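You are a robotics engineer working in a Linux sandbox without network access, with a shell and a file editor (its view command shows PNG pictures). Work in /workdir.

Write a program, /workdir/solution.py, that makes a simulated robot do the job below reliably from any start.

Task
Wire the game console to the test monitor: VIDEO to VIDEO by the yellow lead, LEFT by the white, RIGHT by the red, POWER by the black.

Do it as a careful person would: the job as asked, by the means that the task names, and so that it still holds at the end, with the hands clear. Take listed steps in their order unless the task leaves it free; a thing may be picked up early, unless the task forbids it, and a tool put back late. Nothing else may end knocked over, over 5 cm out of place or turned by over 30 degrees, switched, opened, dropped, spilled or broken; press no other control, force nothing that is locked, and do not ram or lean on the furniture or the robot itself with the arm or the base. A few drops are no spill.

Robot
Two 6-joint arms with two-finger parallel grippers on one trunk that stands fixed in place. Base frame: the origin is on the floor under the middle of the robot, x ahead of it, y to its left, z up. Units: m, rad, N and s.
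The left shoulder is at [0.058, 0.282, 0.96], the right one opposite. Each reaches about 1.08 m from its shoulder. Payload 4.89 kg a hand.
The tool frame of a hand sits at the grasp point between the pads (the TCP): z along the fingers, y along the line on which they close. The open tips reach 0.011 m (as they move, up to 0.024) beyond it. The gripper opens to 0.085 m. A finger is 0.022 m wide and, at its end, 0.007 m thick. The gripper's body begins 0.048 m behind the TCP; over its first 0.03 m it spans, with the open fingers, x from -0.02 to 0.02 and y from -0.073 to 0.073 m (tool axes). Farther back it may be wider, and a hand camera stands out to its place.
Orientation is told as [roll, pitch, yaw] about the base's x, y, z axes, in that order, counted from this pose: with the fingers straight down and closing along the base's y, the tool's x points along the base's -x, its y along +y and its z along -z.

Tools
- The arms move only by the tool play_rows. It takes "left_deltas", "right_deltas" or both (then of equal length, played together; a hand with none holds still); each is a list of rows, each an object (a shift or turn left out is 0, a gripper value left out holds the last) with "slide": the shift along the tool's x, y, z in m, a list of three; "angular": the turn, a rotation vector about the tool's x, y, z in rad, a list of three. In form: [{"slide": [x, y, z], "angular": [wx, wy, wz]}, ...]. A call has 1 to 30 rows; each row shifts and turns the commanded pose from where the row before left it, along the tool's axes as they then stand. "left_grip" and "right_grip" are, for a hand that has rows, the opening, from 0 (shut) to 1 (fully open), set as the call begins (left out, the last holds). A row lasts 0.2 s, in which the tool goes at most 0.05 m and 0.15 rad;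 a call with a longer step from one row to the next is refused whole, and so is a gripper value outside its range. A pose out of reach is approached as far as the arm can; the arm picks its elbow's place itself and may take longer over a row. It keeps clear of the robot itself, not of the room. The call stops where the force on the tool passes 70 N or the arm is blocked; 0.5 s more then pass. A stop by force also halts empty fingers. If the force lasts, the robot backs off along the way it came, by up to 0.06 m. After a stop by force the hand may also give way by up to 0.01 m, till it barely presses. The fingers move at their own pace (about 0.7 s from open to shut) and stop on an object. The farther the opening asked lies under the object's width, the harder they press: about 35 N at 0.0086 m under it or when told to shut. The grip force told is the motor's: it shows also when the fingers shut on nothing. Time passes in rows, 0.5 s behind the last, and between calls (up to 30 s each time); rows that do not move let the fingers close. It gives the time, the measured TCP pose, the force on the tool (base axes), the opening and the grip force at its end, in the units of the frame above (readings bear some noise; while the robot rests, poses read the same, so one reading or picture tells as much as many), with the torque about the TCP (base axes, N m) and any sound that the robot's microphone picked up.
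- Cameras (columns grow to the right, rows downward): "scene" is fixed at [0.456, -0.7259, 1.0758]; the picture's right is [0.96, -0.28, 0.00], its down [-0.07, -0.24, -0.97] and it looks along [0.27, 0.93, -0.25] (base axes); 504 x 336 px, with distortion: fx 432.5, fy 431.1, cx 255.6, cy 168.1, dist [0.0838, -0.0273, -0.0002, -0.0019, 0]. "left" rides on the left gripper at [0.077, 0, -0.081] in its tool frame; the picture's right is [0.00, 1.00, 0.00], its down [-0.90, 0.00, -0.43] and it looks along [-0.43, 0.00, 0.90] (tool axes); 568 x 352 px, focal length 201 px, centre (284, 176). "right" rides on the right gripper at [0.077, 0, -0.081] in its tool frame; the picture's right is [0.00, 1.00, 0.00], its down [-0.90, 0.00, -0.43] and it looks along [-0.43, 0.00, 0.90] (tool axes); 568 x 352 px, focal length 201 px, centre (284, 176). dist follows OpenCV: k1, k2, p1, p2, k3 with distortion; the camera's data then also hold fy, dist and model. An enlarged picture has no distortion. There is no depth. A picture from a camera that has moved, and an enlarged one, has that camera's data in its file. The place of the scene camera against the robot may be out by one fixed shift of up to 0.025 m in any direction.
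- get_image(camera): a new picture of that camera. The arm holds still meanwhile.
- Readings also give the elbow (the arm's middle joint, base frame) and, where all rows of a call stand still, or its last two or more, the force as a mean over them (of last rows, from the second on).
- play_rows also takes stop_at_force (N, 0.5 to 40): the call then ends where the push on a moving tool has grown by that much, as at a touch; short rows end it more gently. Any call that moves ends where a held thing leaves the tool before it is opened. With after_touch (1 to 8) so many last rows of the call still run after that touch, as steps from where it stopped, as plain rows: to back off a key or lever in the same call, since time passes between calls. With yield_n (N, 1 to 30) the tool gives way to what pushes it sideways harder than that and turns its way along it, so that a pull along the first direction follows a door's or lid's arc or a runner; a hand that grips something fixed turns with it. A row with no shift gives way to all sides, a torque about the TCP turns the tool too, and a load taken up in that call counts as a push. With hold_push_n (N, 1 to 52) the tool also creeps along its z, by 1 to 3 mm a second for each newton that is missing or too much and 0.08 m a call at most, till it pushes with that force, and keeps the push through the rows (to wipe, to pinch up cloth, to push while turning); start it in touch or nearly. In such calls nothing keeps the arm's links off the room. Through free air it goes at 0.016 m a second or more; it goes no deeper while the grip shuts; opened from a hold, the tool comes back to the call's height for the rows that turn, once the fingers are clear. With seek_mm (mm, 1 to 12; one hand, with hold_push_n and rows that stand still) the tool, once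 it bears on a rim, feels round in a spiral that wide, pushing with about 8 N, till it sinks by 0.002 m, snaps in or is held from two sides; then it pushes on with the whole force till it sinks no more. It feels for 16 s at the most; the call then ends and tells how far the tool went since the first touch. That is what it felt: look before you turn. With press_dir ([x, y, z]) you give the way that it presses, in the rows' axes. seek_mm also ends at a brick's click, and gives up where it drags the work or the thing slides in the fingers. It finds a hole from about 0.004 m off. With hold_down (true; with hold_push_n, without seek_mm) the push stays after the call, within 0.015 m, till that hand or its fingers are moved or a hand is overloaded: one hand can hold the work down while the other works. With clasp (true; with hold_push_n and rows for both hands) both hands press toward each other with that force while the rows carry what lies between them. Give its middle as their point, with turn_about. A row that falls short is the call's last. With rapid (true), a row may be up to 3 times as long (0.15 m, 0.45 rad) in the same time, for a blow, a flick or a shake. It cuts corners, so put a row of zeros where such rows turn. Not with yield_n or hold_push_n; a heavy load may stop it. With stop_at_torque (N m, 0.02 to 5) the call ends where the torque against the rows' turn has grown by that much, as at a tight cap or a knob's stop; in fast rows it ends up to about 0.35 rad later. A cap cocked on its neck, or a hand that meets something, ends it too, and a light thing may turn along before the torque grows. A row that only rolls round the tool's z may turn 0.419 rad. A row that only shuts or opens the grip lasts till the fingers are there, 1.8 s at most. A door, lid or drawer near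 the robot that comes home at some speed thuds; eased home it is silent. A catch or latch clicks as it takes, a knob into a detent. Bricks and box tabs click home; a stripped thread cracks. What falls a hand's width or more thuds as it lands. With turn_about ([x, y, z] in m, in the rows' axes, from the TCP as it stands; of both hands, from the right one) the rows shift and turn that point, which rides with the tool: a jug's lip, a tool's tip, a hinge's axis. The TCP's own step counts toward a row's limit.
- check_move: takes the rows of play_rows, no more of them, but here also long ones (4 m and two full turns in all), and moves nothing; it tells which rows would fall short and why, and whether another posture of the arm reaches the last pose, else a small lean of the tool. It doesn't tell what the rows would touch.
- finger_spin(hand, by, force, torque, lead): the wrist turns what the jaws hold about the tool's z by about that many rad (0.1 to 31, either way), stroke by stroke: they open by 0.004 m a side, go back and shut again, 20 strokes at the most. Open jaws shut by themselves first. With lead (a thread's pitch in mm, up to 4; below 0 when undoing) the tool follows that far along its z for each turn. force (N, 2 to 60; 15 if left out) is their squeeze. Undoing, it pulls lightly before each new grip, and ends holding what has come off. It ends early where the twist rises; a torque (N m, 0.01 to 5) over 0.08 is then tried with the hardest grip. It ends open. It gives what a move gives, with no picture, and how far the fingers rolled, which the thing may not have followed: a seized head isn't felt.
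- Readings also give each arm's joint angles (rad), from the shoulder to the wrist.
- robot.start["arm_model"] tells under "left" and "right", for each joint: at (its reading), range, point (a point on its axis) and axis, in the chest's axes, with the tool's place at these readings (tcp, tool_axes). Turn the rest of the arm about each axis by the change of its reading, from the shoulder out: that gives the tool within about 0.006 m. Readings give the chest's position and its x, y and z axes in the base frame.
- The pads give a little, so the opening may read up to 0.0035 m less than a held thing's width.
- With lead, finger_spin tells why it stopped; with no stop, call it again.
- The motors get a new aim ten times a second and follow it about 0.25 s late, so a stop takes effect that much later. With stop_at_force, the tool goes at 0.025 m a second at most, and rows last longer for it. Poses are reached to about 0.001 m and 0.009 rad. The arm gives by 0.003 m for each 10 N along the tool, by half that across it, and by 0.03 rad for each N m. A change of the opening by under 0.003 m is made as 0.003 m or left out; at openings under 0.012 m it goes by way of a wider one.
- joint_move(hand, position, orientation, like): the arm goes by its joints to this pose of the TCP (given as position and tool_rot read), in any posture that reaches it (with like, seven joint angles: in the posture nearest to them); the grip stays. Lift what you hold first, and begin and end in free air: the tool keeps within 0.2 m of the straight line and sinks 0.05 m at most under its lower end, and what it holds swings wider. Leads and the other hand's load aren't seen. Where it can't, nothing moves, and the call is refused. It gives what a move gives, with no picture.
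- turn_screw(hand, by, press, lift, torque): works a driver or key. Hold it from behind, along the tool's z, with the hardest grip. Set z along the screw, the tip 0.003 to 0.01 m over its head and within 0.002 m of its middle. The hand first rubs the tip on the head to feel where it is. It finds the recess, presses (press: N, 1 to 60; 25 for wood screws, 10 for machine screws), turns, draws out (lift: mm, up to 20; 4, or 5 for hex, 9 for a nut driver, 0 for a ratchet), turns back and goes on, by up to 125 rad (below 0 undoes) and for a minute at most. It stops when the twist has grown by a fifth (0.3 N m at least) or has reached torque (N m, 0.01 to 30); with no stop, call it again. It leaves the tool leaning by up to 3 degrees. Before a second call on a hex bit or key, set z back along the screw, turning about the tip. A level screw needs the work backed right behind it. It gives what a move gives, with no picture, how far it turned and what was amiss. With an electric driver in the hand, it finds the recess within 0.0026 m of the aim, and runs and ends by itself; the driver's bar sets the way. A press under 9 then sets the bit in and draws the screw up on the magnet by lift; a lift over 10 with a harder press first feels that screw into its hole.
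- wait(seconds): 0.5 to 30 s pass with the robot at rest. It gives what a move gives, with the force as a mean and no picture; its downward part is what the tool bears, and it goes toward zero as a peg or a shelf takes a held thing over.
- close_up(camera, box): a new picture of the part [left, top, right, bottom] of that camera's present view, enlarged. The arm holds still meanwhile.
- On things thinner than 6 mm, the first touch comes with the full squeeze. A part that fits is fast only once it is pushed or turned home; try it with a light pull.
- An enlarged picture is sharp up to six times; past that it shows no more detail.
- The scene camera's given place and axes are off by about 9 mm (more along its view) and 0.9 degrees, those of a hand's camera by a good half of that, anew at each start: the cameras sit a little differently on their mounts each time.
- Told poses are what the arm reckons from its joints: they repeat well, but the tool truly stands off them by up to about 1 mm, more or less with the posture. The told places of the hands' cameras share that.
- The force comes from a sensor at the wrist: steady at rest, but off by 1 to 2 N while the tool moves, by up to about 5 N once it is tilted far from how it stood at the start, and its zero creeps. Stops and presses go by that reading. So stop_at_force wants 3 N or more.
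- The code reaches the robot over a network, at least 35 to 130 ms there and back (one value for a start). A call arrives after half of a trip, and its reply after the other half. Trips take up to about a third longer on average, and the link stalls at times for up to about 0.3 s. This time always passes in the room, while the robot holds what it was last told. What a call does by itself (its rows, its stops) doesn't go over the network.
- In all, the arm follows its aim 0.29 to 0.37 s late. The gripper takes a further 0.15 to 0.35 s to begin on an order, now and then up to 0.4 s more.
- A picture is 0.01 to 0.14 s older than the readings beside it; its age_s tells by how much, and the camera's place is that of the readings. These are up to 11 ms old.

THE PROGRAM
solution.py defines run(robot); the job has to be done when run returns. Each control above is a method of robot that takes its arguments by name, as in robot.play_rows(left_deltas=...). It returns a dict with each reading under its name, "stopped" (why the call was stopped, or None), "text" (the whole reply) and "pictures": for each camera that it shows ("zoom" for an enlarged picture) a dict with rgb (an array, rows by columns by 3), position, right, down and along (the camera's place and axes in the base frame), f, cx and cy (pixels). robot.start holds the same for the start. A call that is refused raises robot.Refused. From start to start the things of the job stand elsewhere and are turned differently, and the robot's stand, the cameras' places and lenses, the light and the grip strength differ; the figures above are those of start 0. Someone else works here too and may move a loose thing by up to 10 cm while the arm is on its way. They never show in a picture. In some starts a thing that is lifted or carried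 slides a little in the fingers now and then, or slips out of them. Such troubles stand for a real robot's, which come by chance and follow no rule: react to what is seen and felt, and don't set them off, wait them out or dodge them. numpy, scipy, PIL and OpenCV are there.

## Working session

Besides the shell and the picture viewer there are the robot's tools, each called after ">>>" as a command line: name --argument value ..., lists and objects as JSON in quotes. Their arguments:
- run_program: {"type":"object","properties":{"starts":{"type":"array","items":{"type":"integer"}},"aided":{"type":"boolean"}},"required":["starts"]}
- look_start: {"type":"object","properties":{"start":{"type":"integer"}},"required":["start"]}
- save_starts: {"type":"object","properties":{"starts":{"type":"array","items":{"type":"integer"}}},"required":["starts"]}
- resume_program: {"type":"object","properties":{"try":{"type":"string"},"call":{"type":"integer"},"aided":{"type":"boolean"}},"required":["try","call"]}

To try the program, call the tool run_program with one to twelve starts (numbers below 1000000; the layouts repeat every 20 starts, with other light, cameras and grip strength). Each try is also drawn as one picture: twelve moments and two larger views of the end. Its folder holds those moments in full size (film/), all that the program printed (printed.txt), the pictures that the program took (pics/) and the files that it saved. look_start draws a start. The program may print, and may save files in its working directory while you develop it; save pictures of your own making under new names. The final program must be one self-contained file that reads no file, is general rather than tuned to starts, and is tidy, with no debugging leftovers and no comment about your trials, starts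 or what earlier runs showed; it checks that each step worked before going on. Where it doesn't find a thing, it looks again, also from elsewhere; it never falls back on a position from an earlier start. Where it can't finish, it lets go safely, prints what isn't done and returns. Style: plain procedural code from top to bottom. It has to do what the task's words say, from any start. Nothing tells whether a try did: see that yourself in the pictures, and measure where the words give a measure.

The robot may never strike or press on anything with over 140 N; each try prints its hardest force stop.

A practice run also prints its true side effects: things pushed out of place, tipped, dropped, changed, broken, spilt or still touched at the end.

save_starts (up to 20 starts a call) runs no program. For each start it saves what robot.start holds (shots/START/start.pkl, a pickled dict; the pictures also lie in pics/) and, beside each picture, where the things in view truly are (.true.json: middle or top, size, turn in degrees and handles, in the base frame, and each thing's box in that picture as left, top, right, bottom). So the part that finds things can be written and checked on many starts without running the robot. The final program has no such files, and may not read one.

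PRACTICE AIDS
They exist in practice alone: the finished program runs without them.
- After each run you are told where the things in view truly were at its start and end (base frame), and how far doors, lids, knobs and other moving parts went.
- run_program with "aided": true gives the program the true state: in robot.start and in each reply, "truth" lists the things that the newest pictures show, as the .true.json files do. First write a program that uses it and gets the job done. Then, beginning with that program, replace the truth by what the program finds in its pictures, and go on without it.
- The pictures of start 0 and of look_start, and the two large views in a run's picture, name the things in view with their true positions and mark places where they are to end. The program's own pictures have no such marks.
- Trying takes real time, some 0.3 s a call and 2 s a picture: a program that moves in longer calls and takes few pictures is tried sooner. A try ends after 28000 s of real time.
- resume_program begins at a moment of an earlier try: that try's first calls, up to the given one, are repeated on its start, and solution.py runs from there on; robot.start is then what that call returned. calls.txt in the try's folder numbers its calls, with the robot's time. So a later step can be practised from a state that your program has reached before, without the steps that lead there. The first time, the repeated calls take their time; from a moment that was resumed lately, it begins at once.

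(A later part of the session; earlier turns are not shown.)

```bash
cd /workdir && cat dev/a_motion.py dev/b_devices.py
```

```text
"""Wire the game console to the test monitor with the four leads."""
from itertools import combinations

import cv2
import numpy as np
from scipy import ndimage
from scipy.optimize import least_squares
from scipy.spatial.transform import Rotation

HANDS = ("left", "right")
SIDE = {"left": 1.0, "right": -1.0}
OTHER = {"left": "right", "right": "left"}
UP = np.array([0.0, 0.0, 1.0])

# The gripper. "Tip" is the point between the ends of the nearly shut fingers.
TIP = 0.0235
FULL_OPENING = 0.085
LEAN = 0.45
IMAGE_SIZE = np.array([568.0, 352.0])

# The devices: ring colours and their places along the panel, to the left as one faces it.
SOCKETS = {
    "console": {"black": 0.066, "yellow": 0.022, "white": -0.022, "red": -0.066},
    "monitor": {"black": 0.088, "white": 0.044, "yellow": 0.0, "red": -0.044, "green": -0.088},
}
DEVICE_SIZE = {"console": (0.13, 0.21, 0.064), "monitor": (0.13, 0.23, 0.215)}
SOCKET_HEIGHT = 0.034
RING_RADIUS = 0.009
RING_TINTS = {"red": (1, -1, 0), "yellow": (0, 1, -1), "green": (-1, 1, 0), "white": (0, 0, 1), "black": (0, 0, 1)}

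# What the program knows at present; filled from readings and pictures only.
readings = {}
world = {}
random = np.random.default_rng(0)


# ---------------------------------------------------------------- geometry

def unit(v):
    return v / np.maximum(np.linalg.norm(v, axis=-1, keepdims=True), 1e-9)


def heading(yaw):
    return np.array([np.cos(yaw), np.sin(yaw), 0.0])


def wrap(angle):
    return (angle + np.pi) % (2 * np.pi) - np.pi


def tool_axes(yaw=0.0, lean=LEAN, roll=0.0):
    """Tool axes with the fingers leaning forward along the heading `yaw`."""
    return Rotation.from_euler("xyz", [roll, -lean, yaw]).as_matrix() @ np.diag([-1.0, 1.0, -1.0])


def tool_yaw(axes):
    return np.arctan2(-axes[0, 1], axes[1, 1])


def tool_lean(axes):
    return np.arccos(np.clip(-axes[2, 2], -1, 1))


def backed_off(pose, distance):
    """The tool pose (tip, axes) drawn back along its fingers."""
    tip, axes = pose
    return tip - distance * axes[:, 2], axes


def raised(pose, height):
    """The tool pose with its tip at this height over the bench."""
    return np.append(pose[0][:2], world["table"] + height), pose[1]


# ---------------------------------------------------------------- moving

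def note(reply):
    readings.update({k: v for k, v in reply.items() if k.startswith(HANDS)})
    if "heard:" in reply["text"]:
        world["sounds"] += " " + " ".join(s for s in reply["text"].splitlines() if "heard:" in s)
    return reply


def tip_pose(hand):
    roll, pitch, yaw = readings[hand + "_tool_rot"]
    axes = tool_axes(yaw, -pitch, roll)
    return np.array(readings[hand + "_position"]) + TIP * axes[:, 2], axes


def force(hand):
    return np.array(readings[hand + "_contact_force"])


def rows_through(hand, poses, step):
    """Rows that take the tip from where it is through `poses`, in straight lines."""
    rows = []
    tip, axes = tip_pose(hand)
    for goal, goal_axes in poses:
        turn = Rotation.from_matrix(axes.T @ goal_axes).as_rotvec()
        count = max(1, int(np.ceil(max(np.linalg.norm(goal - tip) / step, np.linalg.norm(turn) / 0.14))))
        shift = (goal - tip) / count
        for _ in range(count):
            turned = axes @ Rotation.from_rotvec(turn / count).as_matrix()
            slide = axes.T @ (shift - TIP * (turned[:, 2] - axes[:, 2]))
            rows.append({"slide": slide.tolist(), "angular": (turn / count).tolist()})
            tip, axes = tip + shift, turned
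    return rows


def play(robot, rows, openings=None, **options):
    """Play rows for one or both hands; return why the robot stopped early, or None."""
    length = max(len(r) for r in rows.values())
    for first in range(0, length, 30):
        arguments = dict(options)
        for hand, own in rows.items():
            arguments[hand + "_deltas"] = (own + [{}] * (length - len(own)))[first:first + 30]
            if openings and hand in openings:
                arguments[hand + "_grip"] = min(1.0, openings[hand] / FULL_OPENING)
        stopped = note(robot.play_rows(**arguments))["stopped"]
        if stopped:
            return stopped
    return None


def move(robot, hand, poses, opening=None, step=0.045, settle=0, **options):
    rows = rows_through(hand, poses, step) + [{}] * settle
    return play(robot, {hand: rows}, None if opening is None else {hand: opening}, **options)


def move_both(robot, poses, openings=None, settle=0):
    rows = {hand: rows_through(hand, own, 0.045) + [{}] * settle for hand, own in poses.items()}
    return play(robot, rows, openings)


def set_opening(robot, hand, opening):
    play(robot, {hand: [{}] * 3}, {hand: opening})


def can_reach(hand, tip, axes):
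    """Whether the arm takes this pose with some bend left in its elbow."""
    model = world["arms"][hand]
    low, high = np.array(model["range"]).T
    low[3] = max(low[3], 0.22)
    goal = tip - TIP * axes[:, 2] - world["chest"]
    angles = np.array(model["at"])
    for _ in range(40):
        turn, shift, lines = np.eye(3), np.zeros(3), []
        changes = Rotation.from_rotvec(np.array(model["axis"]) * (angles - model["at"])[:, None]).as_matrix()
        for axis, point, change in zip(np.array(model["axis"]), np.array(model["point"]), changes):
            lines.append((turn @ axis, turn @ point + shift))
            shift, turn = shift + turn @ (point - change @ point), turn @ change
        tcp = turn @ model["tcp"] + shift
        twist = Rotation.from_matrix(axes @ np.array(model["tool_axes"]) @ turn.T).as_rotvec()
        error = np.concatenate([goal - tcp, twist])
        if np.abs(error).max() < 1e-3:
            return True
        directions, points = np.array(lines).transpose(1, 0, 2)
        jacobian = np.hstack([np.cross(directions, tcp - points), directions]).T
        change = jacobian.T @ np.linalg.solve(jacobian @ jacobian.T + 1e-3 * np.eye(6), error)
        angles = np.clip(angles + change * min(1.0, 0.4 / np.abs(change).max()), low, high)
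    return False


# ---------------------------------------------------------------- cameras

def mounted(view, mount):
    """The view with its camera's told place corrected by the mount's shift and turn."""
    told = view["told_axes"]
    return dict(view, position=view["told_position"] + told @ mount[:3],
                axes=told @ Rotation.from_rotvec(mount[3:]).as_matrix())


def take_view(robot, hand, centre=None, zoom=1.0):
    """A picture of the hand's camera, enlarged about the pixel `centre` if `zoom` is over 1."""
    if zoom > 1:
        half = IMAGE_SIZE / zoom / 2
        centre = np.clip(centre, half, IMAGE_SIZE - half)
        reply = robot.close_up(camera=hand, box=np.concatenate([centre - half, centre + half]).tolist())
        picture = note(reply)["pictures"]["zoom"]
    else:
        picture = note(robot.get_image(camera=hand))["pictures"][hand]
    view = {"hand": hand, "rgb": np.asarray(picture["rgb"], np.float32), "f": picture["f"],
            "centre": np.array([picture["cx"], picture["cy"]]) - 0.5,
            "told_position": np.array(picture["position"]),
            "told_axes": np.stack([picture[k] for k in ("right", "down", "along")], 1),
            "tool": tip_pose(hand), "opening": readings[hand + "_opening"]}
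    return mounted(view, world["mounts"][hand])


def look_at(robot, hand, point, zoom):
    """An enlarged picture with `point` in its middle."""
    tip, axes = tip_pose(hand)
    camera = world["cameras"][hand]
    place = mounted({"told_position": tip + axes @ camera["position"], "told_axes": axes @ camera["axes"],
                     "f": camera["f"], "centre": IMAGE_SIZE / 2}, world["mounts"][hand])
    return take_view(robot, hand, project(place, point), zoom)


def project(view, points):
    local = (points - view["position"]) @ view["axes"]
    return view["centre"] + view["f"] * local[..., :2] / np.maximum(local[..., 2:], 1e-3)


def ray(view, pixel):
    return view["axes"] @ np.append((pixel - view["centre"]) / view["f"], 1.0)


def on_level(view, pixel, z):
    direction = ray(view, pixel)
    return view["position"] + direction * (z - view["position"][2]) / direction[2]


def sample(view, image, points, outside=0.0):
    """Values of `image`, which belongs to the view, where these points of the room show."""
    pixels = project(view, points).astype(np.float32)
    flat = pixels.reshape(-1, pixels.shape[-2], 2)
    values = cv2.remap(image, flat[..., 0], flat[..., 1], cv2.INTER_LINEAR,
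                       borderMode=cv2.BORDER_CONSTANT, borderValue=(outside,) * 4)
    return values.reshape(pixels.shape[:-1] + image.shape[2:])


def begin(robot):
    """Start from the first readings alone."""
    readings.clear()
    world.clear()
    world.update(sounds="", arms=robot.start["arm_model"], chest=np.array(robot.start["chest position"]),
                 mounts={hand: np.zeros(6) for hand in HANDS}, cameras={}, devices={})
    note(robot.start)
    for hand in HANDS:
        picture = robot.start["pictures"][hand]
        tip, axes = tip_pose(hand)
        world["cameras"][hand] = {
            "f": picture["f"], "position": axes.T @ (np.array(picture["position"]) - tip),
            "axes": axes.T @ np.stack([picture[k] for k in ("right", "down", "along")], 1)}


# ---------------------------------------------------------------- the devices

def socket_point(device, colour, place=None):
    """Middle of a socket. A device's place is x, y, z of its socket row's middle, and its heading."""
    place = world["devices"][device] if place is None else place
    return place[:3] + SOCKETS[device][colour] * heading(place[3] + np.pi / 2)


def panel_points(centre, yaw, across, upward):
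    return centre + across[..., None] * heading(yaw + np.pi / 2) + upward[..., None] * UP


def ring_colour(rgb):
    r, g, b = rgb + 4.0
    if r > 1.7 * g and r > 1.7 * b:
        return "red"
    if min(r, g) > 1.6 * b:
        return "yellow"
    return "green" if g > 1.3 * r else "plain"


def measure_ring(view, centre, yaw, reach=0.003):
    """The pixel at the middle of the free ring near `centre`, or None if it doesn't show whole."""
    angles = np.linspace(0, 2 * np.pi, 32, endpoint=False)
    spokes = np.stack([np.cos(angles), np.sin(angles)], 1)
    for span in (reach, 0.002, 0.002):
        radii = RING_RADIUS + np.arange(-span, span + 1e-6, 0.0001)
        profiles = sample(view, view["rgb"], panel_points(centre, yaw, spokes[:, :1] * radii, spokes[:, 1:] * radii)).max(2)
        drop = -ndimage.gaussian_filter1d(profiles, 4, axis=1, order=1, mode="nearest")
        edge = radii[drop.argmax(1)]
        good = (drop.max(1) > 0.4 * np.percentile(drop.max(1), 75)) & (profiles.min(1) > 0)
        design = np.column_stack([spokes, np.ones(32)])
        for limit in (0.002, 0.001, 0.0006):
            if good.sum() < 12:
                return None
            circle = np.linalg.lstsq(design[good], edge[good], rcond=None)[0]
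            good &= np.abs(design @ circle - edge) < limit
        centre = panel_points(centre, yaw, circle[0], circle[1])
    contrast = np.median(profiles[:, :6]) / (np.median(profiles[:, -6:]) + 4.0)
    if good.sum() < 26 or contrast < 1.4 or abs(circle[2] - RING_RADIUS) > 0.0012:
        return None
    return project(view, centre)


def coloured_blobs(view):
    """Middles of the red and the yellow patches of a picture."""
    r, g, b = cv2.split(cv2.GaussianBlur(view["rgb"], (0, 0), 0.8) + 6.0)
    blobs = {}
    for colour, mask in (("red", (r > 1.6 * g) & (r > 1.6 * b)), ("yellow", (g > 1.5 * b) & (r > g) & (r < 1.6 * g))):
        _, _, stats, middles = cv2.connectedComponentsWithStats(mask.astype(np.uint8))
        blobs[colour] = [m for m, s in zip(middles[1:], stats[1:]) if s[4] > 20 and s[2] < 2.5 * s[3] and s[3] < 2 * s[2]]
    return blobs


def search_device(view, device):
    """The device's place, from a red and a yellow patch with the other rings where they belong."""
    layout, blobs, best = SOCKETS[device], coloured_blobs(view), (0, None)
    for red in blobs["red"]:
        for yellow in blobs["yellow"]:
            rays = np.array([ray(view, red), ray(view, yellow)])
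            if rays[:, 2].max() > -0.1:
                continue
            rays /= -rays[:, 2:]
            drop = (layout["yellow"] - layout["red"]) / max(np.linalg.norm(rays[1] - rays[0]), 1e-6)
            points = view["position"] + drop * rays
            along = unit(points[1] - points[0])
            place = np.append(points[0] - layout["red"] * along, np.arctan2(-along[0], along[1]))
            if abs(place[3]) > 0.8 or not 0.05 < drop < 0.6:
                continue
            rings = {c: measure_ring(view, socket_point(device, c, place), place[3]) for c in layout}
            shades = {c: sample(view, view["rgb"], socket_point(device, c, place) + 0.006 * np.array([along, -along]))
                      .mean(0) for c in ("white", "black")}
            count = sum(pixel is not None for pixel in rings.values())
            white = ring_colour(shades["white"]) == "plain" and shades["white"].min() > 1.3 * shades["black"].min()
            if white and all(rings[c] is not None for c in ("red", "white", "yellow")) and count > best[0]:
                best = (count, place)
    return best[1]


def see_rings(view, reach=0.003):
    """(device, colour, pixel) of every free ring that shows whole."""
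    found = [(device, colour, measure_ring(view, socket_point(device, colour), place[3], reach))
             for device, place in world["devices"].items() for colour in SOCKETS[device]]
    return [ring for ring in found if ring[2] is not None]


def find_devices(robot):
    """Look from further and further places until both socket rows are found."""
    for x, y, z in ((0.45, 0.14, 0.98), (0.55, 0.14, 0.99), (0.40, 0.28, 0.95), (0.35, 0.14, 0.90)):
        move_both(robot, {h: [(np.array([x, SIDE[h] * y, z]), tool_axes(0, 0.7))] for h in HANDS},
                  {h: FULL_OPENING for h in HANDS})
        for column in (284, 170, 398):
            for hand, devices in (("left", ("console", "monitor")), ("right", ("monitor", "console"))):
                view = take_view(robot, hand, np.array([column, 140.0]), 2.2)
                for device in devices:
                    place = None if device in world["devices"] else search_device(view, device)
                    if place is not None:
                        world["devices"][device] = place
            if len(world["devices"]) == 2:
                return True
    return False


def see_seam(robot, hand):
    """(view, point, column): the dark seam between the shut fingers, where it truly is and where it shows."""
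    tip, axes = tip_pose(hand)
    view = look_at(robot, hand, tip, 5.0)
    across, along = np.meshgrid(np.linspace(-0.01, 0.01, 201), np.linspace(-0.02, -0.006, 15))
    points = tip + np.stack([np.full_like(across, 0.011), across, along], -1) @ axes.T
    profile = ndimage.gaussian_filter1d(sample(view, view["rgb"], points).mean((0, 2)), 5, mode="nearest")
    between_lighter = np.minimum(profile[:-50], profile[50:]) - profile[25:-25]
    return view, points[7, 100], project(view, points[7, 25 + between_lighter.argmax()])[0]


def adjust(views, seams=()):
    """Fit the cameras' mounts and the devices' places to these (view, rings) pairs and finger seams."""
    def unpack(x):
        mounts = dict(zip(HANDS, x[:12].reshape(2, 6)))
        return mounts, {device: np.insert(p, 2, x[18]) for device, p in zip(SOCKETS, x[12:18].reshape(2, 3))}

    def misfit(x):
        mounts, places = unpack(x)
        errors = [x[:12] / np.tile([0.01, 0.01, 0.01, 0.02, 0.02, 0.02], 2), (x[12:] - first[12:]) / 0.2]
        for view, rings in views:
            view = mounted(view, mounts[view["hand"]])
            errors += [(project(view, socket_point(d, c, places[d])) - pixel) * 300 / view["f"] for d, c, pixel in rings]
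        for view, point, column in seams:
            errors.append((project(mounted(view, mounts[view["hand"]]), point)[:1] - column) * 1500 / view["f"])
        return np.concatenate(errors)

    first = np.concatenate([world["mounts"][h] for h in HANDS] + [world["devices"][d][[0, 1, 3]] for d in SOCKETS]
                           + [[np.mean([p[2] for p in world["devices"].values()])]])
    fit = least_squares(misfit, first, loss="soft_l1", x_scale=0.01)
    world["mounts"], world["devices"] = unpack(fit.x)
    world["table"] = fit.x[18] - SOCKET_HEIGHT


def find_again(device, views):
    """Search the surroundings for a device that has been moved, by the upper arcs of its rings, which no plug hides."""
    place, angles = world["devices"][device], np.linspace(0.2, np.pi - 0.2, 5)
    middles = np.array(list(SOCKETS[device].values()))[:, None]
    tints = np.array([RING_TINTS[colour] for colour in SOCKETS[device]])
    facing = [(view, np.log(cv2.GaussianBlur(view["rgb"], (0, 0), view["f"] / 300) + 8.0)) for view in views
              if sample(view, view["rgb"], place[None, None, :3], -1.0).min() >= 0]

    def score(changes, coarse):
        radii = RING_RADIUS + np.array([-1.0, 1.0])[:, None, None] * (0.0015 + 0.002 * coarse)
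        across, upward = middles + radii * np.cos(angles), radii * np.sin(angles) + 0 * middles
        left = np.column_stack([-np.sin(place[3] + changes[:, 2]), np.cos(place[3] + changes[:, 2]), 0 * changes[:, 2]])
        points = place[:3] + changes * [1, 1, 0] + across.reshape(-1, 1, 1) * left + upward.reshape(-1, 1, 1) * UP
        match = np.zeros(len(changes))
        for view, image in facing:
            inside, outside = sample(view, image, points, 2.0).reshape(2, len(tints), len(angles), -1, 3)
            signs = np.einsum("rapc,rc->rap", inside - outside, tints)
            match += np.prod(0.1 + np.sqrt(np.maximum(signs, 0)).mean(1), axis=0)
        return match

    grids = [np.mgrid[-0.12:0.12:0.003, -0.12:0.12:0.003, yaw:yaw + 1].reshape(3, -1).T for yaw in np.arange(-0.45, 0.46, 0.06)]
    scores = np.concatenate([score(grid, 1.0) for grid in grids])
    change, _ = best_fit(score, np.vstack(grids)[scores.argmax()], [0.002, 0.002, 0.04])
    return place + np.insert(change, 2, 0.0)


def follow_device(device, views):
    """Bring the device's place up to date from its free rings in these views. Return whether any was seen."""
    def rings_at(place, reach):
        found = [(view, colour, measure_ring(view, socket_point(device, colour, place), place[3], reach))
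                 for view in views for colour in SOCKETS[device] if (colour, device) not in world["home"]]
        return [ring for ring in found if ring[2] is not None]

    def misfit(change):
        moved = place + np.insert(change, 2, 0.0)
        return np.concatenate([change / [0.02, 0.02, 0.05]] + [
            (project(view, socket_point(device, colour, moved)) - pixel) * 300 / view["f"] for view, colour, pixel in rings])

    place = world["devices"][device]
    rings = rings_at(place, 0.003)
    if not rings and any((colour, device) not in world["home"] for colour in SOCKETS[device]):
        found = find_again(device, views)
        place = found if np.linalg.norm((found - place) * [0.5, 1, 0, 0.05]) > 0.004 else place
        rings = rings_at(place, 0.005)
    if rings:
        change = least_squares(misfit, np.zeros(3), loss="soft_l1", x_scale=0.01).x
        world["devices"][device] = place + np.insert(change, 2, 0.0)
    return bool(rings)


def calibrate(robot):
    """Find how each hand's camera sits on its mount, by viewing the rings from six poses."""
    views = []
    nearest = dict(zip(HANDS, sorted(SOCKETS, key=lambda d: -world["devices"][d][1])))
    for back, aside, above, yaw, lean in ((0.15, 0.02, 0.09, 0.0, 0.5), (0.15, 0.06, 0.08, -0.6, 0.5),
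                                          (0.15, 0.07, 0.08, 0.45, 0.5), (0.15, 0.02, 0.11, 0.0, 0.05),
                                          (0.15, 0.02, 0.10, 0.0, 0.85), (0.08, 0.0, 0.03, 0.0, LEAN)):
        poses = {}
        for hand in HANDS:
            place = world["devices"][nearest[hand]]
            poses[hand] = [(place[:3] + [-back, SIDE[hand] * aside, above], tool_axes(SIDE[hand] * yaw, lean))]
        move_both(robot, poses, settle=2)
        for hand in HANDS:
            device = nearest[hand]
            view = look_at(robot, hand, world["devices"][device][:3], 2.0)
            place = search_device(view, device)
            known = world["devices"][device]
            if place is not None and np.linalg.norm(place[:3] - known[:3]) < 0.04:
                rings = [(device, c, measure_ring(view, socket_point(device, c, place), place[3])) for c in SOCKETS[device]]
                views.append((view, [ring for ring in rings if ring[2] is not None]))
            else:
                views.append((view, see_rings(view, 0.005)))
        adjust(views)
    play(robot, {hand: [{}] * 3 for hand in HANDS}, {hand: 0.0 for hand in HANDS})
    adjust([(view, see_rings(mounted(view, world["mounts"][view["hand"]]))) for view, _ in views],
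           [see_seam(robot, hand) for hand in HANDS])
    return all(sum(len(rings) > 1 for view, rings in views if view["hand"] == hand) >= 4 for hand in HANDS)
```

```bash
cd /workdir && cat dev/c_leads.py
```

```text
# ---------------------------------------------------------------- the leads in pictures

COLOURS = ("yellow", "red", "black", "white")
PLUG_RADIUS = 0.006
NOSE = 0.014
TAIL = -0.022
PIN = {"yellow": (0.015, 0.0016), "red": (0.015, 0.0016), "white": (0.015, 0.0016), "black": (0.010, 0.00275)}
CORD_LENGTH = 0.38
CORD_RADIUS = 0.002
CORD_STEP = 0.005
CELL = 0.002
LEVELS = np.arange(0.002, 0.048, 0.003)
BENCH_DEPTH = 0.29


def box_corners(x, y, z):
    return np.array([[a, b, c] for a in x for b in y for c in z])


def gripper_boxes(opening):
    """Corners of boxes that hold the gripper, in tool axes from the tip."""
    end = -0.0125 * (opening / FULL_OPENING) ** 2.5
    inner = opening / 2
    boxes = [box_corners((-0.02, 0.02), (-0.04, 0.04), (-0.13, -0.075)),
             box_corners((-0.056, 0.04), (-0.04, 0.04), (-0.2, -0.108)),
             box_corners((0.04, 0.1), (-0.025, 0.025), (-0.145, -0.108))]
    for side in (-1, 1):
        finger = box_corners((-0.011, 0.011), (side * inner, side * (inner + 0.0135)), (end - 0.04, end))
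        knuckle = box_corners((-0.016, 0.016), (side * inner, side * (inner + 0.028)), (end - 0.037,))
        joint = box_corners((-0.02, 0.02), (0.0, side * (0.064 + 0.1 * opening)), (-0.085, -0.1))
        boxes += [finger, np.vstack([knuckle, joint])]
    return boxes


def filled(corners):
    """Points spread through the solid with these corners."""
    share = np.linspace(0, 1, 9)[:, None, None, None]
    return np.unique((share * corners[:, None] + (1 - share) * corners).reshape(-1, 3).round(4), axis=0)


def device_box(device):
    depth, width, height = DEVICE_SIZE[device]
    place = world["devices"][device]
    corners = box_corners((0, depth), (-width / 2, width / 2), (-SOCKET_HEIGHT, height - SOCKET_HEIGHT))
    return place[:3] + Rotation.from_euler("z", place[3]).apply(corners)


def hidden_pixels(view, margin):
    """Where the picture shows the camera's own fingers or a device."""
    mask = np.zeros(view["rgb"].shape[:2], np.uint8)
    tip, axes = view["tool"]
    boxes = gripper_boxes(view["opening"])
    solids = [tip + box @ axes.T for box in boxes[:1] + boxes[3:]] + [device_box(d) for d in world["devices"]]
    for points in map(filled, solids):
        ahead = points[(points - view["position"]) @ view["axes"][:, 2] > 0.02]
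        if len(ahead):
            cv2.fillConvexPoly(mask, cv2.convexHull(project(view, ahead).astype(np.int32)), 1)
    size = 2 * int(margin * view["f"]) + 1
    return cv2.dilate(mask, np.ones((size, size), np.uint8)) > 0


def add_colour_maps(view, margin=0.008):
    """Give the view, for each pixel, how much it looks like each lead (0 to 1) and whether it is of use."""
    rgb = cv2.GaussianBlur(view["rgb"], (0, 0), 0.7) + 5.0
    view["seen"] = (~hidden_pixels(view, margin)).astype(np.float32)
    shrink = min(1.0, 110.0 / view["f"])
    small = cv2.resize(view["rgb"], None, fx=shrink, fy=shrink, interpolation=cv2.INTER_AREA).astype(np.uint8)
    hidden = cv2.resize(view["seen"], small.shape[1::-1], interpolation=cv2.INTER_AREA) < 0.9
    if not hidden.all():
        small[hidden] = np.median(small[~hidden], axis=0)
    ground = cv2.medianBlur(small, 21).astype(np.float32) + 5.0
    r, g, b = cv2.split(rgb)
    top, low = cv2.max(cv2.max(r, g), b), cv2.min(cv2.min(r, g), b)
    yellow = (np.minimum(r, g) - b) / top
    red = (r - np.maximum(g, b)) / top - 0.6 * np.maximum(yellow, 0)
    black = 1 - top / cv2.resize(ground.max(2), top.shape[::-1])
    white = np.log(low / cv2.resize(ground.min(2), top.shape[::-1]))
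    scores = [(yellow - 0.22) / 0.22, (red - 0.2) / 0.25, (black - 0.35) / 0.25, (white - 0.03) / 0.12]
    maps = np.clip(np.dstack(scores), 0, 1)
    maps[..., 2] *= 1 - np.clip(2 * np.maximum(maps[..., 0], maps[..., 1]), 0, 1)
    view["maps"] = (maps * view["seen"][..., None]).astype(np.float32)
    view.update(zip(COLOURS, cv2.split(view["maps"])))
    return view


def bench_middle():
    """The point of the bench at the foot of the panels, midway between the devices."""
    middle = np.mean([place[:3] for place in world["devices"].values()], axis=0)
    return np.array([middle[0], middle[1], world["table"]])


def build_chart(views):
    """A chart from above: for each lead, how well the views agree on it in each cell, and at what height."""
    origin = bench_middle() + [-0.40, -0.45, 0.0]
    shape = (205, 470)
    layers = []
    for height in LEVELS:
        total, weight = np.zeros((*shape, 4), np.float32), np.full(shape, 0.15, np.float32)
        for view in views:
            lens = np.array([[view["f"], 0, view["centre"][0]], [0, view["f"], view["centre"][1]], [0, 0, 1]])
            plane = np.column_stack([[0, CELL, 0], [CELL, 0, 0], origin + height * UP - view["position"]])
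            warp = dict(M=lens @ view["axes"].T @ plane, dsize=shape[::-1], flags=cv2.INTER_LINEAR | cv2.WARP_INVERSE_MAP)
            total += cv2.warpPerspective(view["maps"], **warp)
            weight += cv2.warpPerspective(view["seen"], **warp)
        layers.append(total / np.maximum(weight, 2.0)[..., None])
    agreement = np.array(layers)
    best = agreement.max(0)
    heights = np.zeros_like(best)
    marked = best > 0.2
    near_best = np.maximum(agreement[:, marked] - 0.85 * best[marked], 0)
    heights[marked] = LEVELS @ near_best / near_best.sum(0)
    return {"origin": origin, "strength": best, "height": heights}


def chart_values(chart, layer, colour, points):
    cells = (points[..., :2] - chart["origin"][:2]) / CELL
    return ndimage.map_coordinates(chart[layer][..., COLOURS.index(colour)], np.moveaxis(cells, -1, 0), order=1)


def plug_guesses(chart, colour, count):
    """Poses (x, y, z, yaw, pitch) where the chart shows something shaped like a plug's body with a cord behind it."""
    index = COLOURS.index(colour)
    own = chart["strength"][..., index]
    others = np.delete(chart["strength"], index, 2).max(2)
    evidence = np.clip(np.clip((own - 0.35) / 0.4, 0, 1) + 0.4 * np.clip((others - 0.6) / 0.3, 0, 1), 0, 1)
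    x, y = np.mgrid[-18:19, -18:19] * CELL
    yaws = np.linspace(-np.pi, np.pi, 32, endpoint=False)
    kernels = []
    for yaw in yaws:
        along, across = x * np.cos(yaw) + y * np.sin(yaw), np.abs(y * np.cos(yaw) - x * np.sin(yaw))
        parts = [(1.0, (np.abs(along) < 0.012) & (across > 0.002) & (across < 0.0055)),
                 (0.3, (along < -0.015) & (along > -0.03) & (across < 0.0021)),
                 (-0.4, (along > 0.018) & (along < 0.034) & (across < 0.005)),
                 (-0.4, (along > -0.012) & (along < 0.02) & (across > 0.009) & (across < 0.013)),
                 (-0.2, (along < -0.02) & (along > -0.03) & (across > 0.0045) & (across < 0.009))]
        kernels.append(sum(weight * part / part.sum() for weight, part in parts).ravel())
    cells = np.argwhere(cv2.blur(own, (3, 3)) > 0.5)
    patches = np.lib.stride_tricks.sliding_window_view(np.pad(evidence, 18), x.shape)[cells[:, 0], cells[:, 1]]
    scores = patches.reshape(len(cells), x.size) @ np.array(kernels, np.float32).T
    best, guesses = scores.max(1), []
    while len(guesses) < count and best.max(initial=0) > 0.45:
        k = best.argmax()
        point = chart["origin"] + np.append(cells[k], 0) * CELL
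        point[2] += max(PLUG_RADIUS, chart["height"][(*cells[k], index)])
        guesses.append(np.append(point, [yaws[scores[k].argmax()], 0.0]))
        best[np.linalg.norm(cells - cells[k], axis=1) < 5] = 0
    return guesses


def plug_axis(pose):
    yaw, pitch = pose[..., 3], pose[..., 4]
    return np.stack([np.cos(yaw) * np.cos(pitch), np.sin(yaw) * np.cos(pitch), np.sin(pitch)], -1)


def plug_outline(view, poses):
    """Points on the outlines that plugs at these poses show to the view, with the way out of the outline."""
    centre, axis = poses[:, None, :3], plug_axis(poses)[:, None]
    sight = unit(centre - view["position"])
    side = unit(np.cross(axis, sight))
    forward = np.cross(sight, side)
    far = np.cross(side, axis)
    far = far * np.sign(np.sum(far * forward, -1, keepdims=True))
    flank = np.array([(-0.009, 0.0062), (-0.005, 0.0062), (0.0, 0.0062), (0.005, 0.0062), (0.009, 0.0062),
                      (0.013, 0.0062), (-0.0175, 0.0036), (-0.02, 0.003), (-0.025, 0.002)])
    arc = np.array([-1.0, -0.6, -0.2, 0.2, 0.6, 1.0])[:, None]
    shoulder = np.array([-1.15, 1.15])[:, None]
    points = [centre + flank[:, :1] * axis + sign * flank[:, 1:] * side for sign in (-1, 1)]
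    outward = [np.broadcast_to(sign * side, points[0].shape) for sign in (-1, 1)]
    points += [centre + NOSE * axis + 0.0062 * (np.sin(arc) * side + np.cos(arc) * far),
               centre - 0.0125 * axis + 0.0054 * (np.sin(shoulder) * side - np.cos(shoulder) * far)]
    outward += [unit(0.7 * np.sin(arc) * side + np.cos(arc) * forward), unit(np.sign(shoulder) * side - 0.7 * forward)]
    return np.concatenate(points, 1), np.concatenate(outward, 1)


def plug_scores(views, colour, poses, gap):
    """How well the colour ends just on the outline of a plug at each pose: 1 for a perfect match."""
    total, weight = np.zeros(len(poses)), np.zeros(len(poses))
    for view in views:
        own = view[colour]
        points, outward = plug_outline(view, poses)
        seen = sample(view, view["seen"], points)
        step = sum(sample(view, own, points - k * gap * outward) - sample(view, own, points + k * gap * outward)
                   for k in (0.7, 1.5)) / 2
        total += (step * seen).sum(1)
        weight += seen.sum(1)
    return total / np.maximum(weight, 0.7 * points.shape[1] * min(2, len(views)))


def best_fit(score, start, spread, rounds=9, count=120):
    """Maximise score(candidates, coarseness) by sampling ever closer round the best candidates."""
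    mean, shape = np.array(start, float), np.diag(np.square(spread))
    for k in range(rounds):
        candidates = random.multivariate_normal(mean, shape, count, method="eigh")
        candidates[0] = mean
        best = candidates[np.argsort(-score(candidates, 1 - k / (rounds - 1)))[:count // 8]]
        shape = 0.35 * shape + 0.65 * (best - mean).T @ (best - mean) / len(best)
        mean = best.mean(0)
    return mean, score(mean[None], 0.3)[0]


def fit_plug(views, colour, guess, shift, turn):
    """The best pose for a plug on or over the bench, within about this shift and turn of the guess, and its score."""
    def score(poses, coarse):
        sunk = world["table"] + PLUG_RADIUS - 0.001 - poses[:, 2] + NOSE * np.abs(np.sin(poses[:, 4]))
        return plug_scores(views, colour, poses, 0.0008 + 0.0014 * coarse) - 50 * np.maximum(sunk, 0)

    views = [view for view in views if sample(view, view["seen"], guess[None, None, :3])[0, 0] > 0.5]
    return best_fit(score, guess, [shift, shift, min(1.5 * shift, 0.003), turn, min(turn, 0.12)]) if views else (guess, 0.0)


def trace_cord(chart, colour, start, end, length=CORD_LENGTH):
    """Points along the cord from the plug at pose `start` to the one at `end` (or None), and their misfit (0 to 1)."""
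    step, width = CORD_STEP, 400
    count = int(round(length / step))
    places = (start[:3] + TAIL * plug_axis(start))[None, :2]
    yaws, costs, history = np.array([start[3] + np.pi]), np.zeros(1), []
    goal = None if end is None else (end[:3] + TAIL * plug_axis(end))[:2]
    turns = np.array([-0.6, -0.36, -0.2, -0.08, 0.0, 0.08, 0.2, 0.36, 0.6])
    finish = (np.inf, 0, 0)
    for k in range(count + 4):
        parents = np.repeat(np.arange(len(yaws)), len(turns))
        turn = np.tile(turns, len(yaws))
        yaws = yaws[parents] + turn
        places = places[parents] + step * np.column_stack([np.cos(yaws), np.sin(yaws)])
        may_hang = places[:, 0] < bench_middle()[0] - BENCH_DEPTH - 0.02
        strength = np.maximum(chart_values(chart, "strength", colour, places), 0.5 * may_hang)
        costs = costs[parents] + (1 - np.minimum(strength / 0.85, 1)) + 3 * turn ** 2
        miss = np.zeros(len(costs)) if goal is None else np.linalg.norm(places - goal, axis=1)
        order = np.argsort(costs + 150 * np.maximum(miss - (count + 3 - k) * step, 0))
        keys = np.round(np.column_stack([places[order] / 0.003, wrap(yaws[order]) / 0.25])) @ [1e6, 1e3, 1]
        kept = order[np.sort(np.unique(keys, return_index=True)[1])[:width]]
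        places, yaws, costs = places[kept], yaws[kept], costs[kept]
        history.append((places, parents[kept]))
        if k >= count - (1 if goal is None else 10):
            closing = costs + 400 * miss[kept] + (0 if goal is None else 2 * wrap(yaws - end[3]) ** 2)
            finish = min(finish, (closing.min(), k, int(closing.argmin())))
    path, index = [], finish[2]
    for places, parents in history[finish[1]::-1]:
        path.append(places[index])
        index = parents[index]
    path = np.array(path[::-1])
    heights = ndimage.median_filter(chart_values(chart, "height", colour, path), 7, mode="nearest")
    return np.column_stack([path, world["table"] + heights]), finish[0] / len(path)


def lie_apart(first, second):
    """Whether these are the poses of two plugs rather than two readings of one."""
    offset = (first - second)[:3]
    return np.hypot(offset @ heading(second[3]) / 0.024, offset @ heading(second[3] + np.pi / 2) / 0.009) > 1


def far_plug(views, chart, colour, near):
    """The pose and score of the plug that the cord leads to from the plug at `near`, even if it is half hidden."""
    path, _ = trace_cord(chart, colour, near, None, CORD_LENGTH + 0.045)
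    ahead = path[-18:] - path[-22:-4]
    guesses = np.column_stack([path[-20:-2], np.arctan2(ahead[:, 1], ahead[:, 0]), np.zeros(len(ahead))])
    guesses[:, 2] = np.maximum(guesses[:, 2], world["table"] + PLUG_RADIUS)
    guess = guesses[plug_scores(views, colour, guesses, 0.0025).argmax()]
    return fit_plug(views, colour, guess, 0.003, 0.25)


def plug_fits(views, chart, colour, seated):
    """(pose, score) of all that may be a loose plug of this colour, beside the `seated` ones; the best first."""
    fits = []
    for guess in plug_guesses(chart, colour, 10):
        sure = seated + [pose for pose, score in fits if score > 0.65]
        has_cord = len(sure) < 2 and trace_cord(chart, colour, guess, None, 0.07)[1] < 0.6
        if has_cord and all(lie_apart(guess, pose) for pose in sure):
            fits.append(fit_plug(views, colour, guess, 0.002, 0.15))
    turned = [pose * [1, 1, 1, 1, -1] + [0, 0, 0, np.pi, 0] for pose, score in fits if 0.45 < score < 0.75]
    fits += [fit_plug(views, colour, pose, 0.003, 0.15) for pose in turned]
    fits = sorted((fit for fit in fits if fit[1] > 0.25), key=lambda fit: -fit[1])
    fits += [far_plug(views, chart, colour, pose) for pose in seated or [pose for pose, _ in fits[:2]]]
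    distinct = []
    for pose, score in sorted(fits, key=lambda fit: -fit[1]):
        if all(lie_apart(pose, other) or np.cos(pose[3] - other[3]) < 0.8 for other, _ in distinct):
            distinct.append((pose, score))
    return distinct


def unwound(lead, loose):
    """The lead with its ends named, and their headings counted, so that turning both to 0 leaves no loop in its cord."""
    steps = np.diff(lead["cord"], axis=0)
    first, last = wrap(lead["monitor"][3]), wrap(lead["console"][3])
    course = np.unwrap(np.concatenate([[first + np.pi], np.arctan2(steps[:, 1], steps[:, 0]), [last]]))
    excess = 2 * np.pi * round((course[-1] - last) / (2 * np.pi))
    if excess > 0 and len(loose) == 2:
        return unwound({"monitor": lead["console"], "console": lead["monitor"], "cord": lead["cord"][::-1]}, loose)
    yaws = {"monitor": first, "console": last}
    with_excess = {"monitor": first - excess, "console": last + excess}
    for device in sorted(loose, key=lambda device: abs(with_excess[device]))[:1]:
        yaws[device] = with_excess[device]
    return dict(lead, **{device: np.array([*lead[device][:3], yaws[device], lead[device][4]]) for device in loose})


def find_lead(views, chart, colour, seated):
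    """The lead's plugs by the device that they belong to and its cord from the monitor's end on, or None."""
    loose = [device for device in ("monitor", "console") if device not in seated]
    if not loose:
        return dict(seated, cord=trace_cord(chart, colour, seated["monitor"], seated["console"])[0])
    options = []
    for option in combinations(plug_fits(views, chart, colour, list(seated.values())), len(loose)):
        lead = dict(zip(loose, (pose for pose, _ in option)), **seated)
        span = np.linalg.norm((lead["monitor"] - lead["console"])[:3])
        if lie_apart(lead["monitor"], lead["console"]) and span < CORD_LENGTH + 0.05:
            options.append((np.mean([score for _, score in option] + [0.9] * len(seated)), lead))
    best = (0.05, None)
    for score, lead in sorted(options, key=lambda option: -option[0])[:10]:
        if score > best[0]:
            lead["cord"], misfit = trace_cord(chart, colour, lead["monitor"], lead["console"])
            doubles_back = len(np.unique(np.round(lead["cord"][:, :2] / 0.01), axis=0)) < 32
            if score - 2 * misfit > best[0] and not doubles_back:
                best = (score - 2 * misfit, dict(unwound(lead, loose), merit=(misfit, [score])))
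    return best[1]


def held_edges():
    """Edges that a held plug shows to its hand's camera: pairs of (along, aside, upward) points."""
    def rim(along, apothem, corners):
        angles = np.pi / 8 + np.pi / 4 * np.array(corners)
        points = [(along, apothem * 1.082 * np.cos(a), apothem * 1.082 * np.sin(a)) for a in angles]
        return list(zip(points, points[1:]))

    edges = 2 * rim(NOSE, 0.006, range(4)) + rim(-0.0143, 0.0051, range(4)) + rim(-0.023, 0.003, range(4))
    edges += rim(TAIL, 0.0028, (4, 5)) + rim(TAIL, 0.0028, (6, 7))
    for side in (-1, 1):
        edges += [((-0.017, side * 0.0037, 0), (TAIL, side * 0.0026, 0)),
                  ((-0.006, side * 0.0025, 0.006), (0.012, side * 0.0025, 0.006))]
    return np.array(edges)


def plug_frame(lean):
    """The along, aside and upward directions, in tool axes, of a plug that is level when the tool leans so far."""
    c, s, zero = np.cos(lean), np.sin(lean), np.zeros_like(lean)
    return np.moveaxis(np.array([[-c, zero, s], [zero, zero + 1, zero], [-s, zero, -c]]), (0, 1), (-2, -1))


def fit_held(view, guess):
    """How the plug sits in the fingers (along, aside, upward, pitch): about as guessed, unless it has clearly slipped."""
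    logs = np.log(view["rgb"] + 20.0)
    slopes = [[sigma / 8 * cv2.Sobel(cv2.GaussianBlur(logs, (0, 0), sigma), -1, *way) for way in ((1, 0), (0, 1))]
              for sigma in (1.3, 3.0)]
    (tip, axes), edges, share = view["tool"], held_edges(), np.linspace(0.15, 0.85, 5)[:, None]

    def score(seats, coarse):
        local = (seats[:, :3] @ plug_frame(LEAN))[:, None, None] + edges @ plug_frame(LEAN - seats[:, 3])[:, None]
        ends = tip + local @ axes.T
        way = unit(np.diff(project(view, ends), axis=2)[:, :, 0])
        points = ends[:, :, :1] * (1 - share) + ends[:, :, 1:] * share
        dx, dy = (sample(view, slope, points).mean(2) for slope in slopes[coarse > 0.6])
        contrast = np.linalg.norm(dx * way[..., 1:] - dy * way[..., :1], axis=-1)
        return (contrast / (contrast + 0.05)).mean(1) - 0.02 * (seats[:, 1] / 0.001) ** 2

    still, still_score = best_fit(lambda seats, _: score(seats, 0.0), guess, [0.0, 0.0002, 0.0002, 0.006], 5, 100)
    fits = [best_fit(score, guess, [0.0, 0.0003, 0.001 * k, 0.04 * k], 12, 200) for k in (1, 3)]
    print("   fit", round(still_score, 2), round(max(f[1] for f in fits), 2))
    return max(fits + [(still, still_score + 0.1)], key=lambda fit: fit[1])[0]
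```

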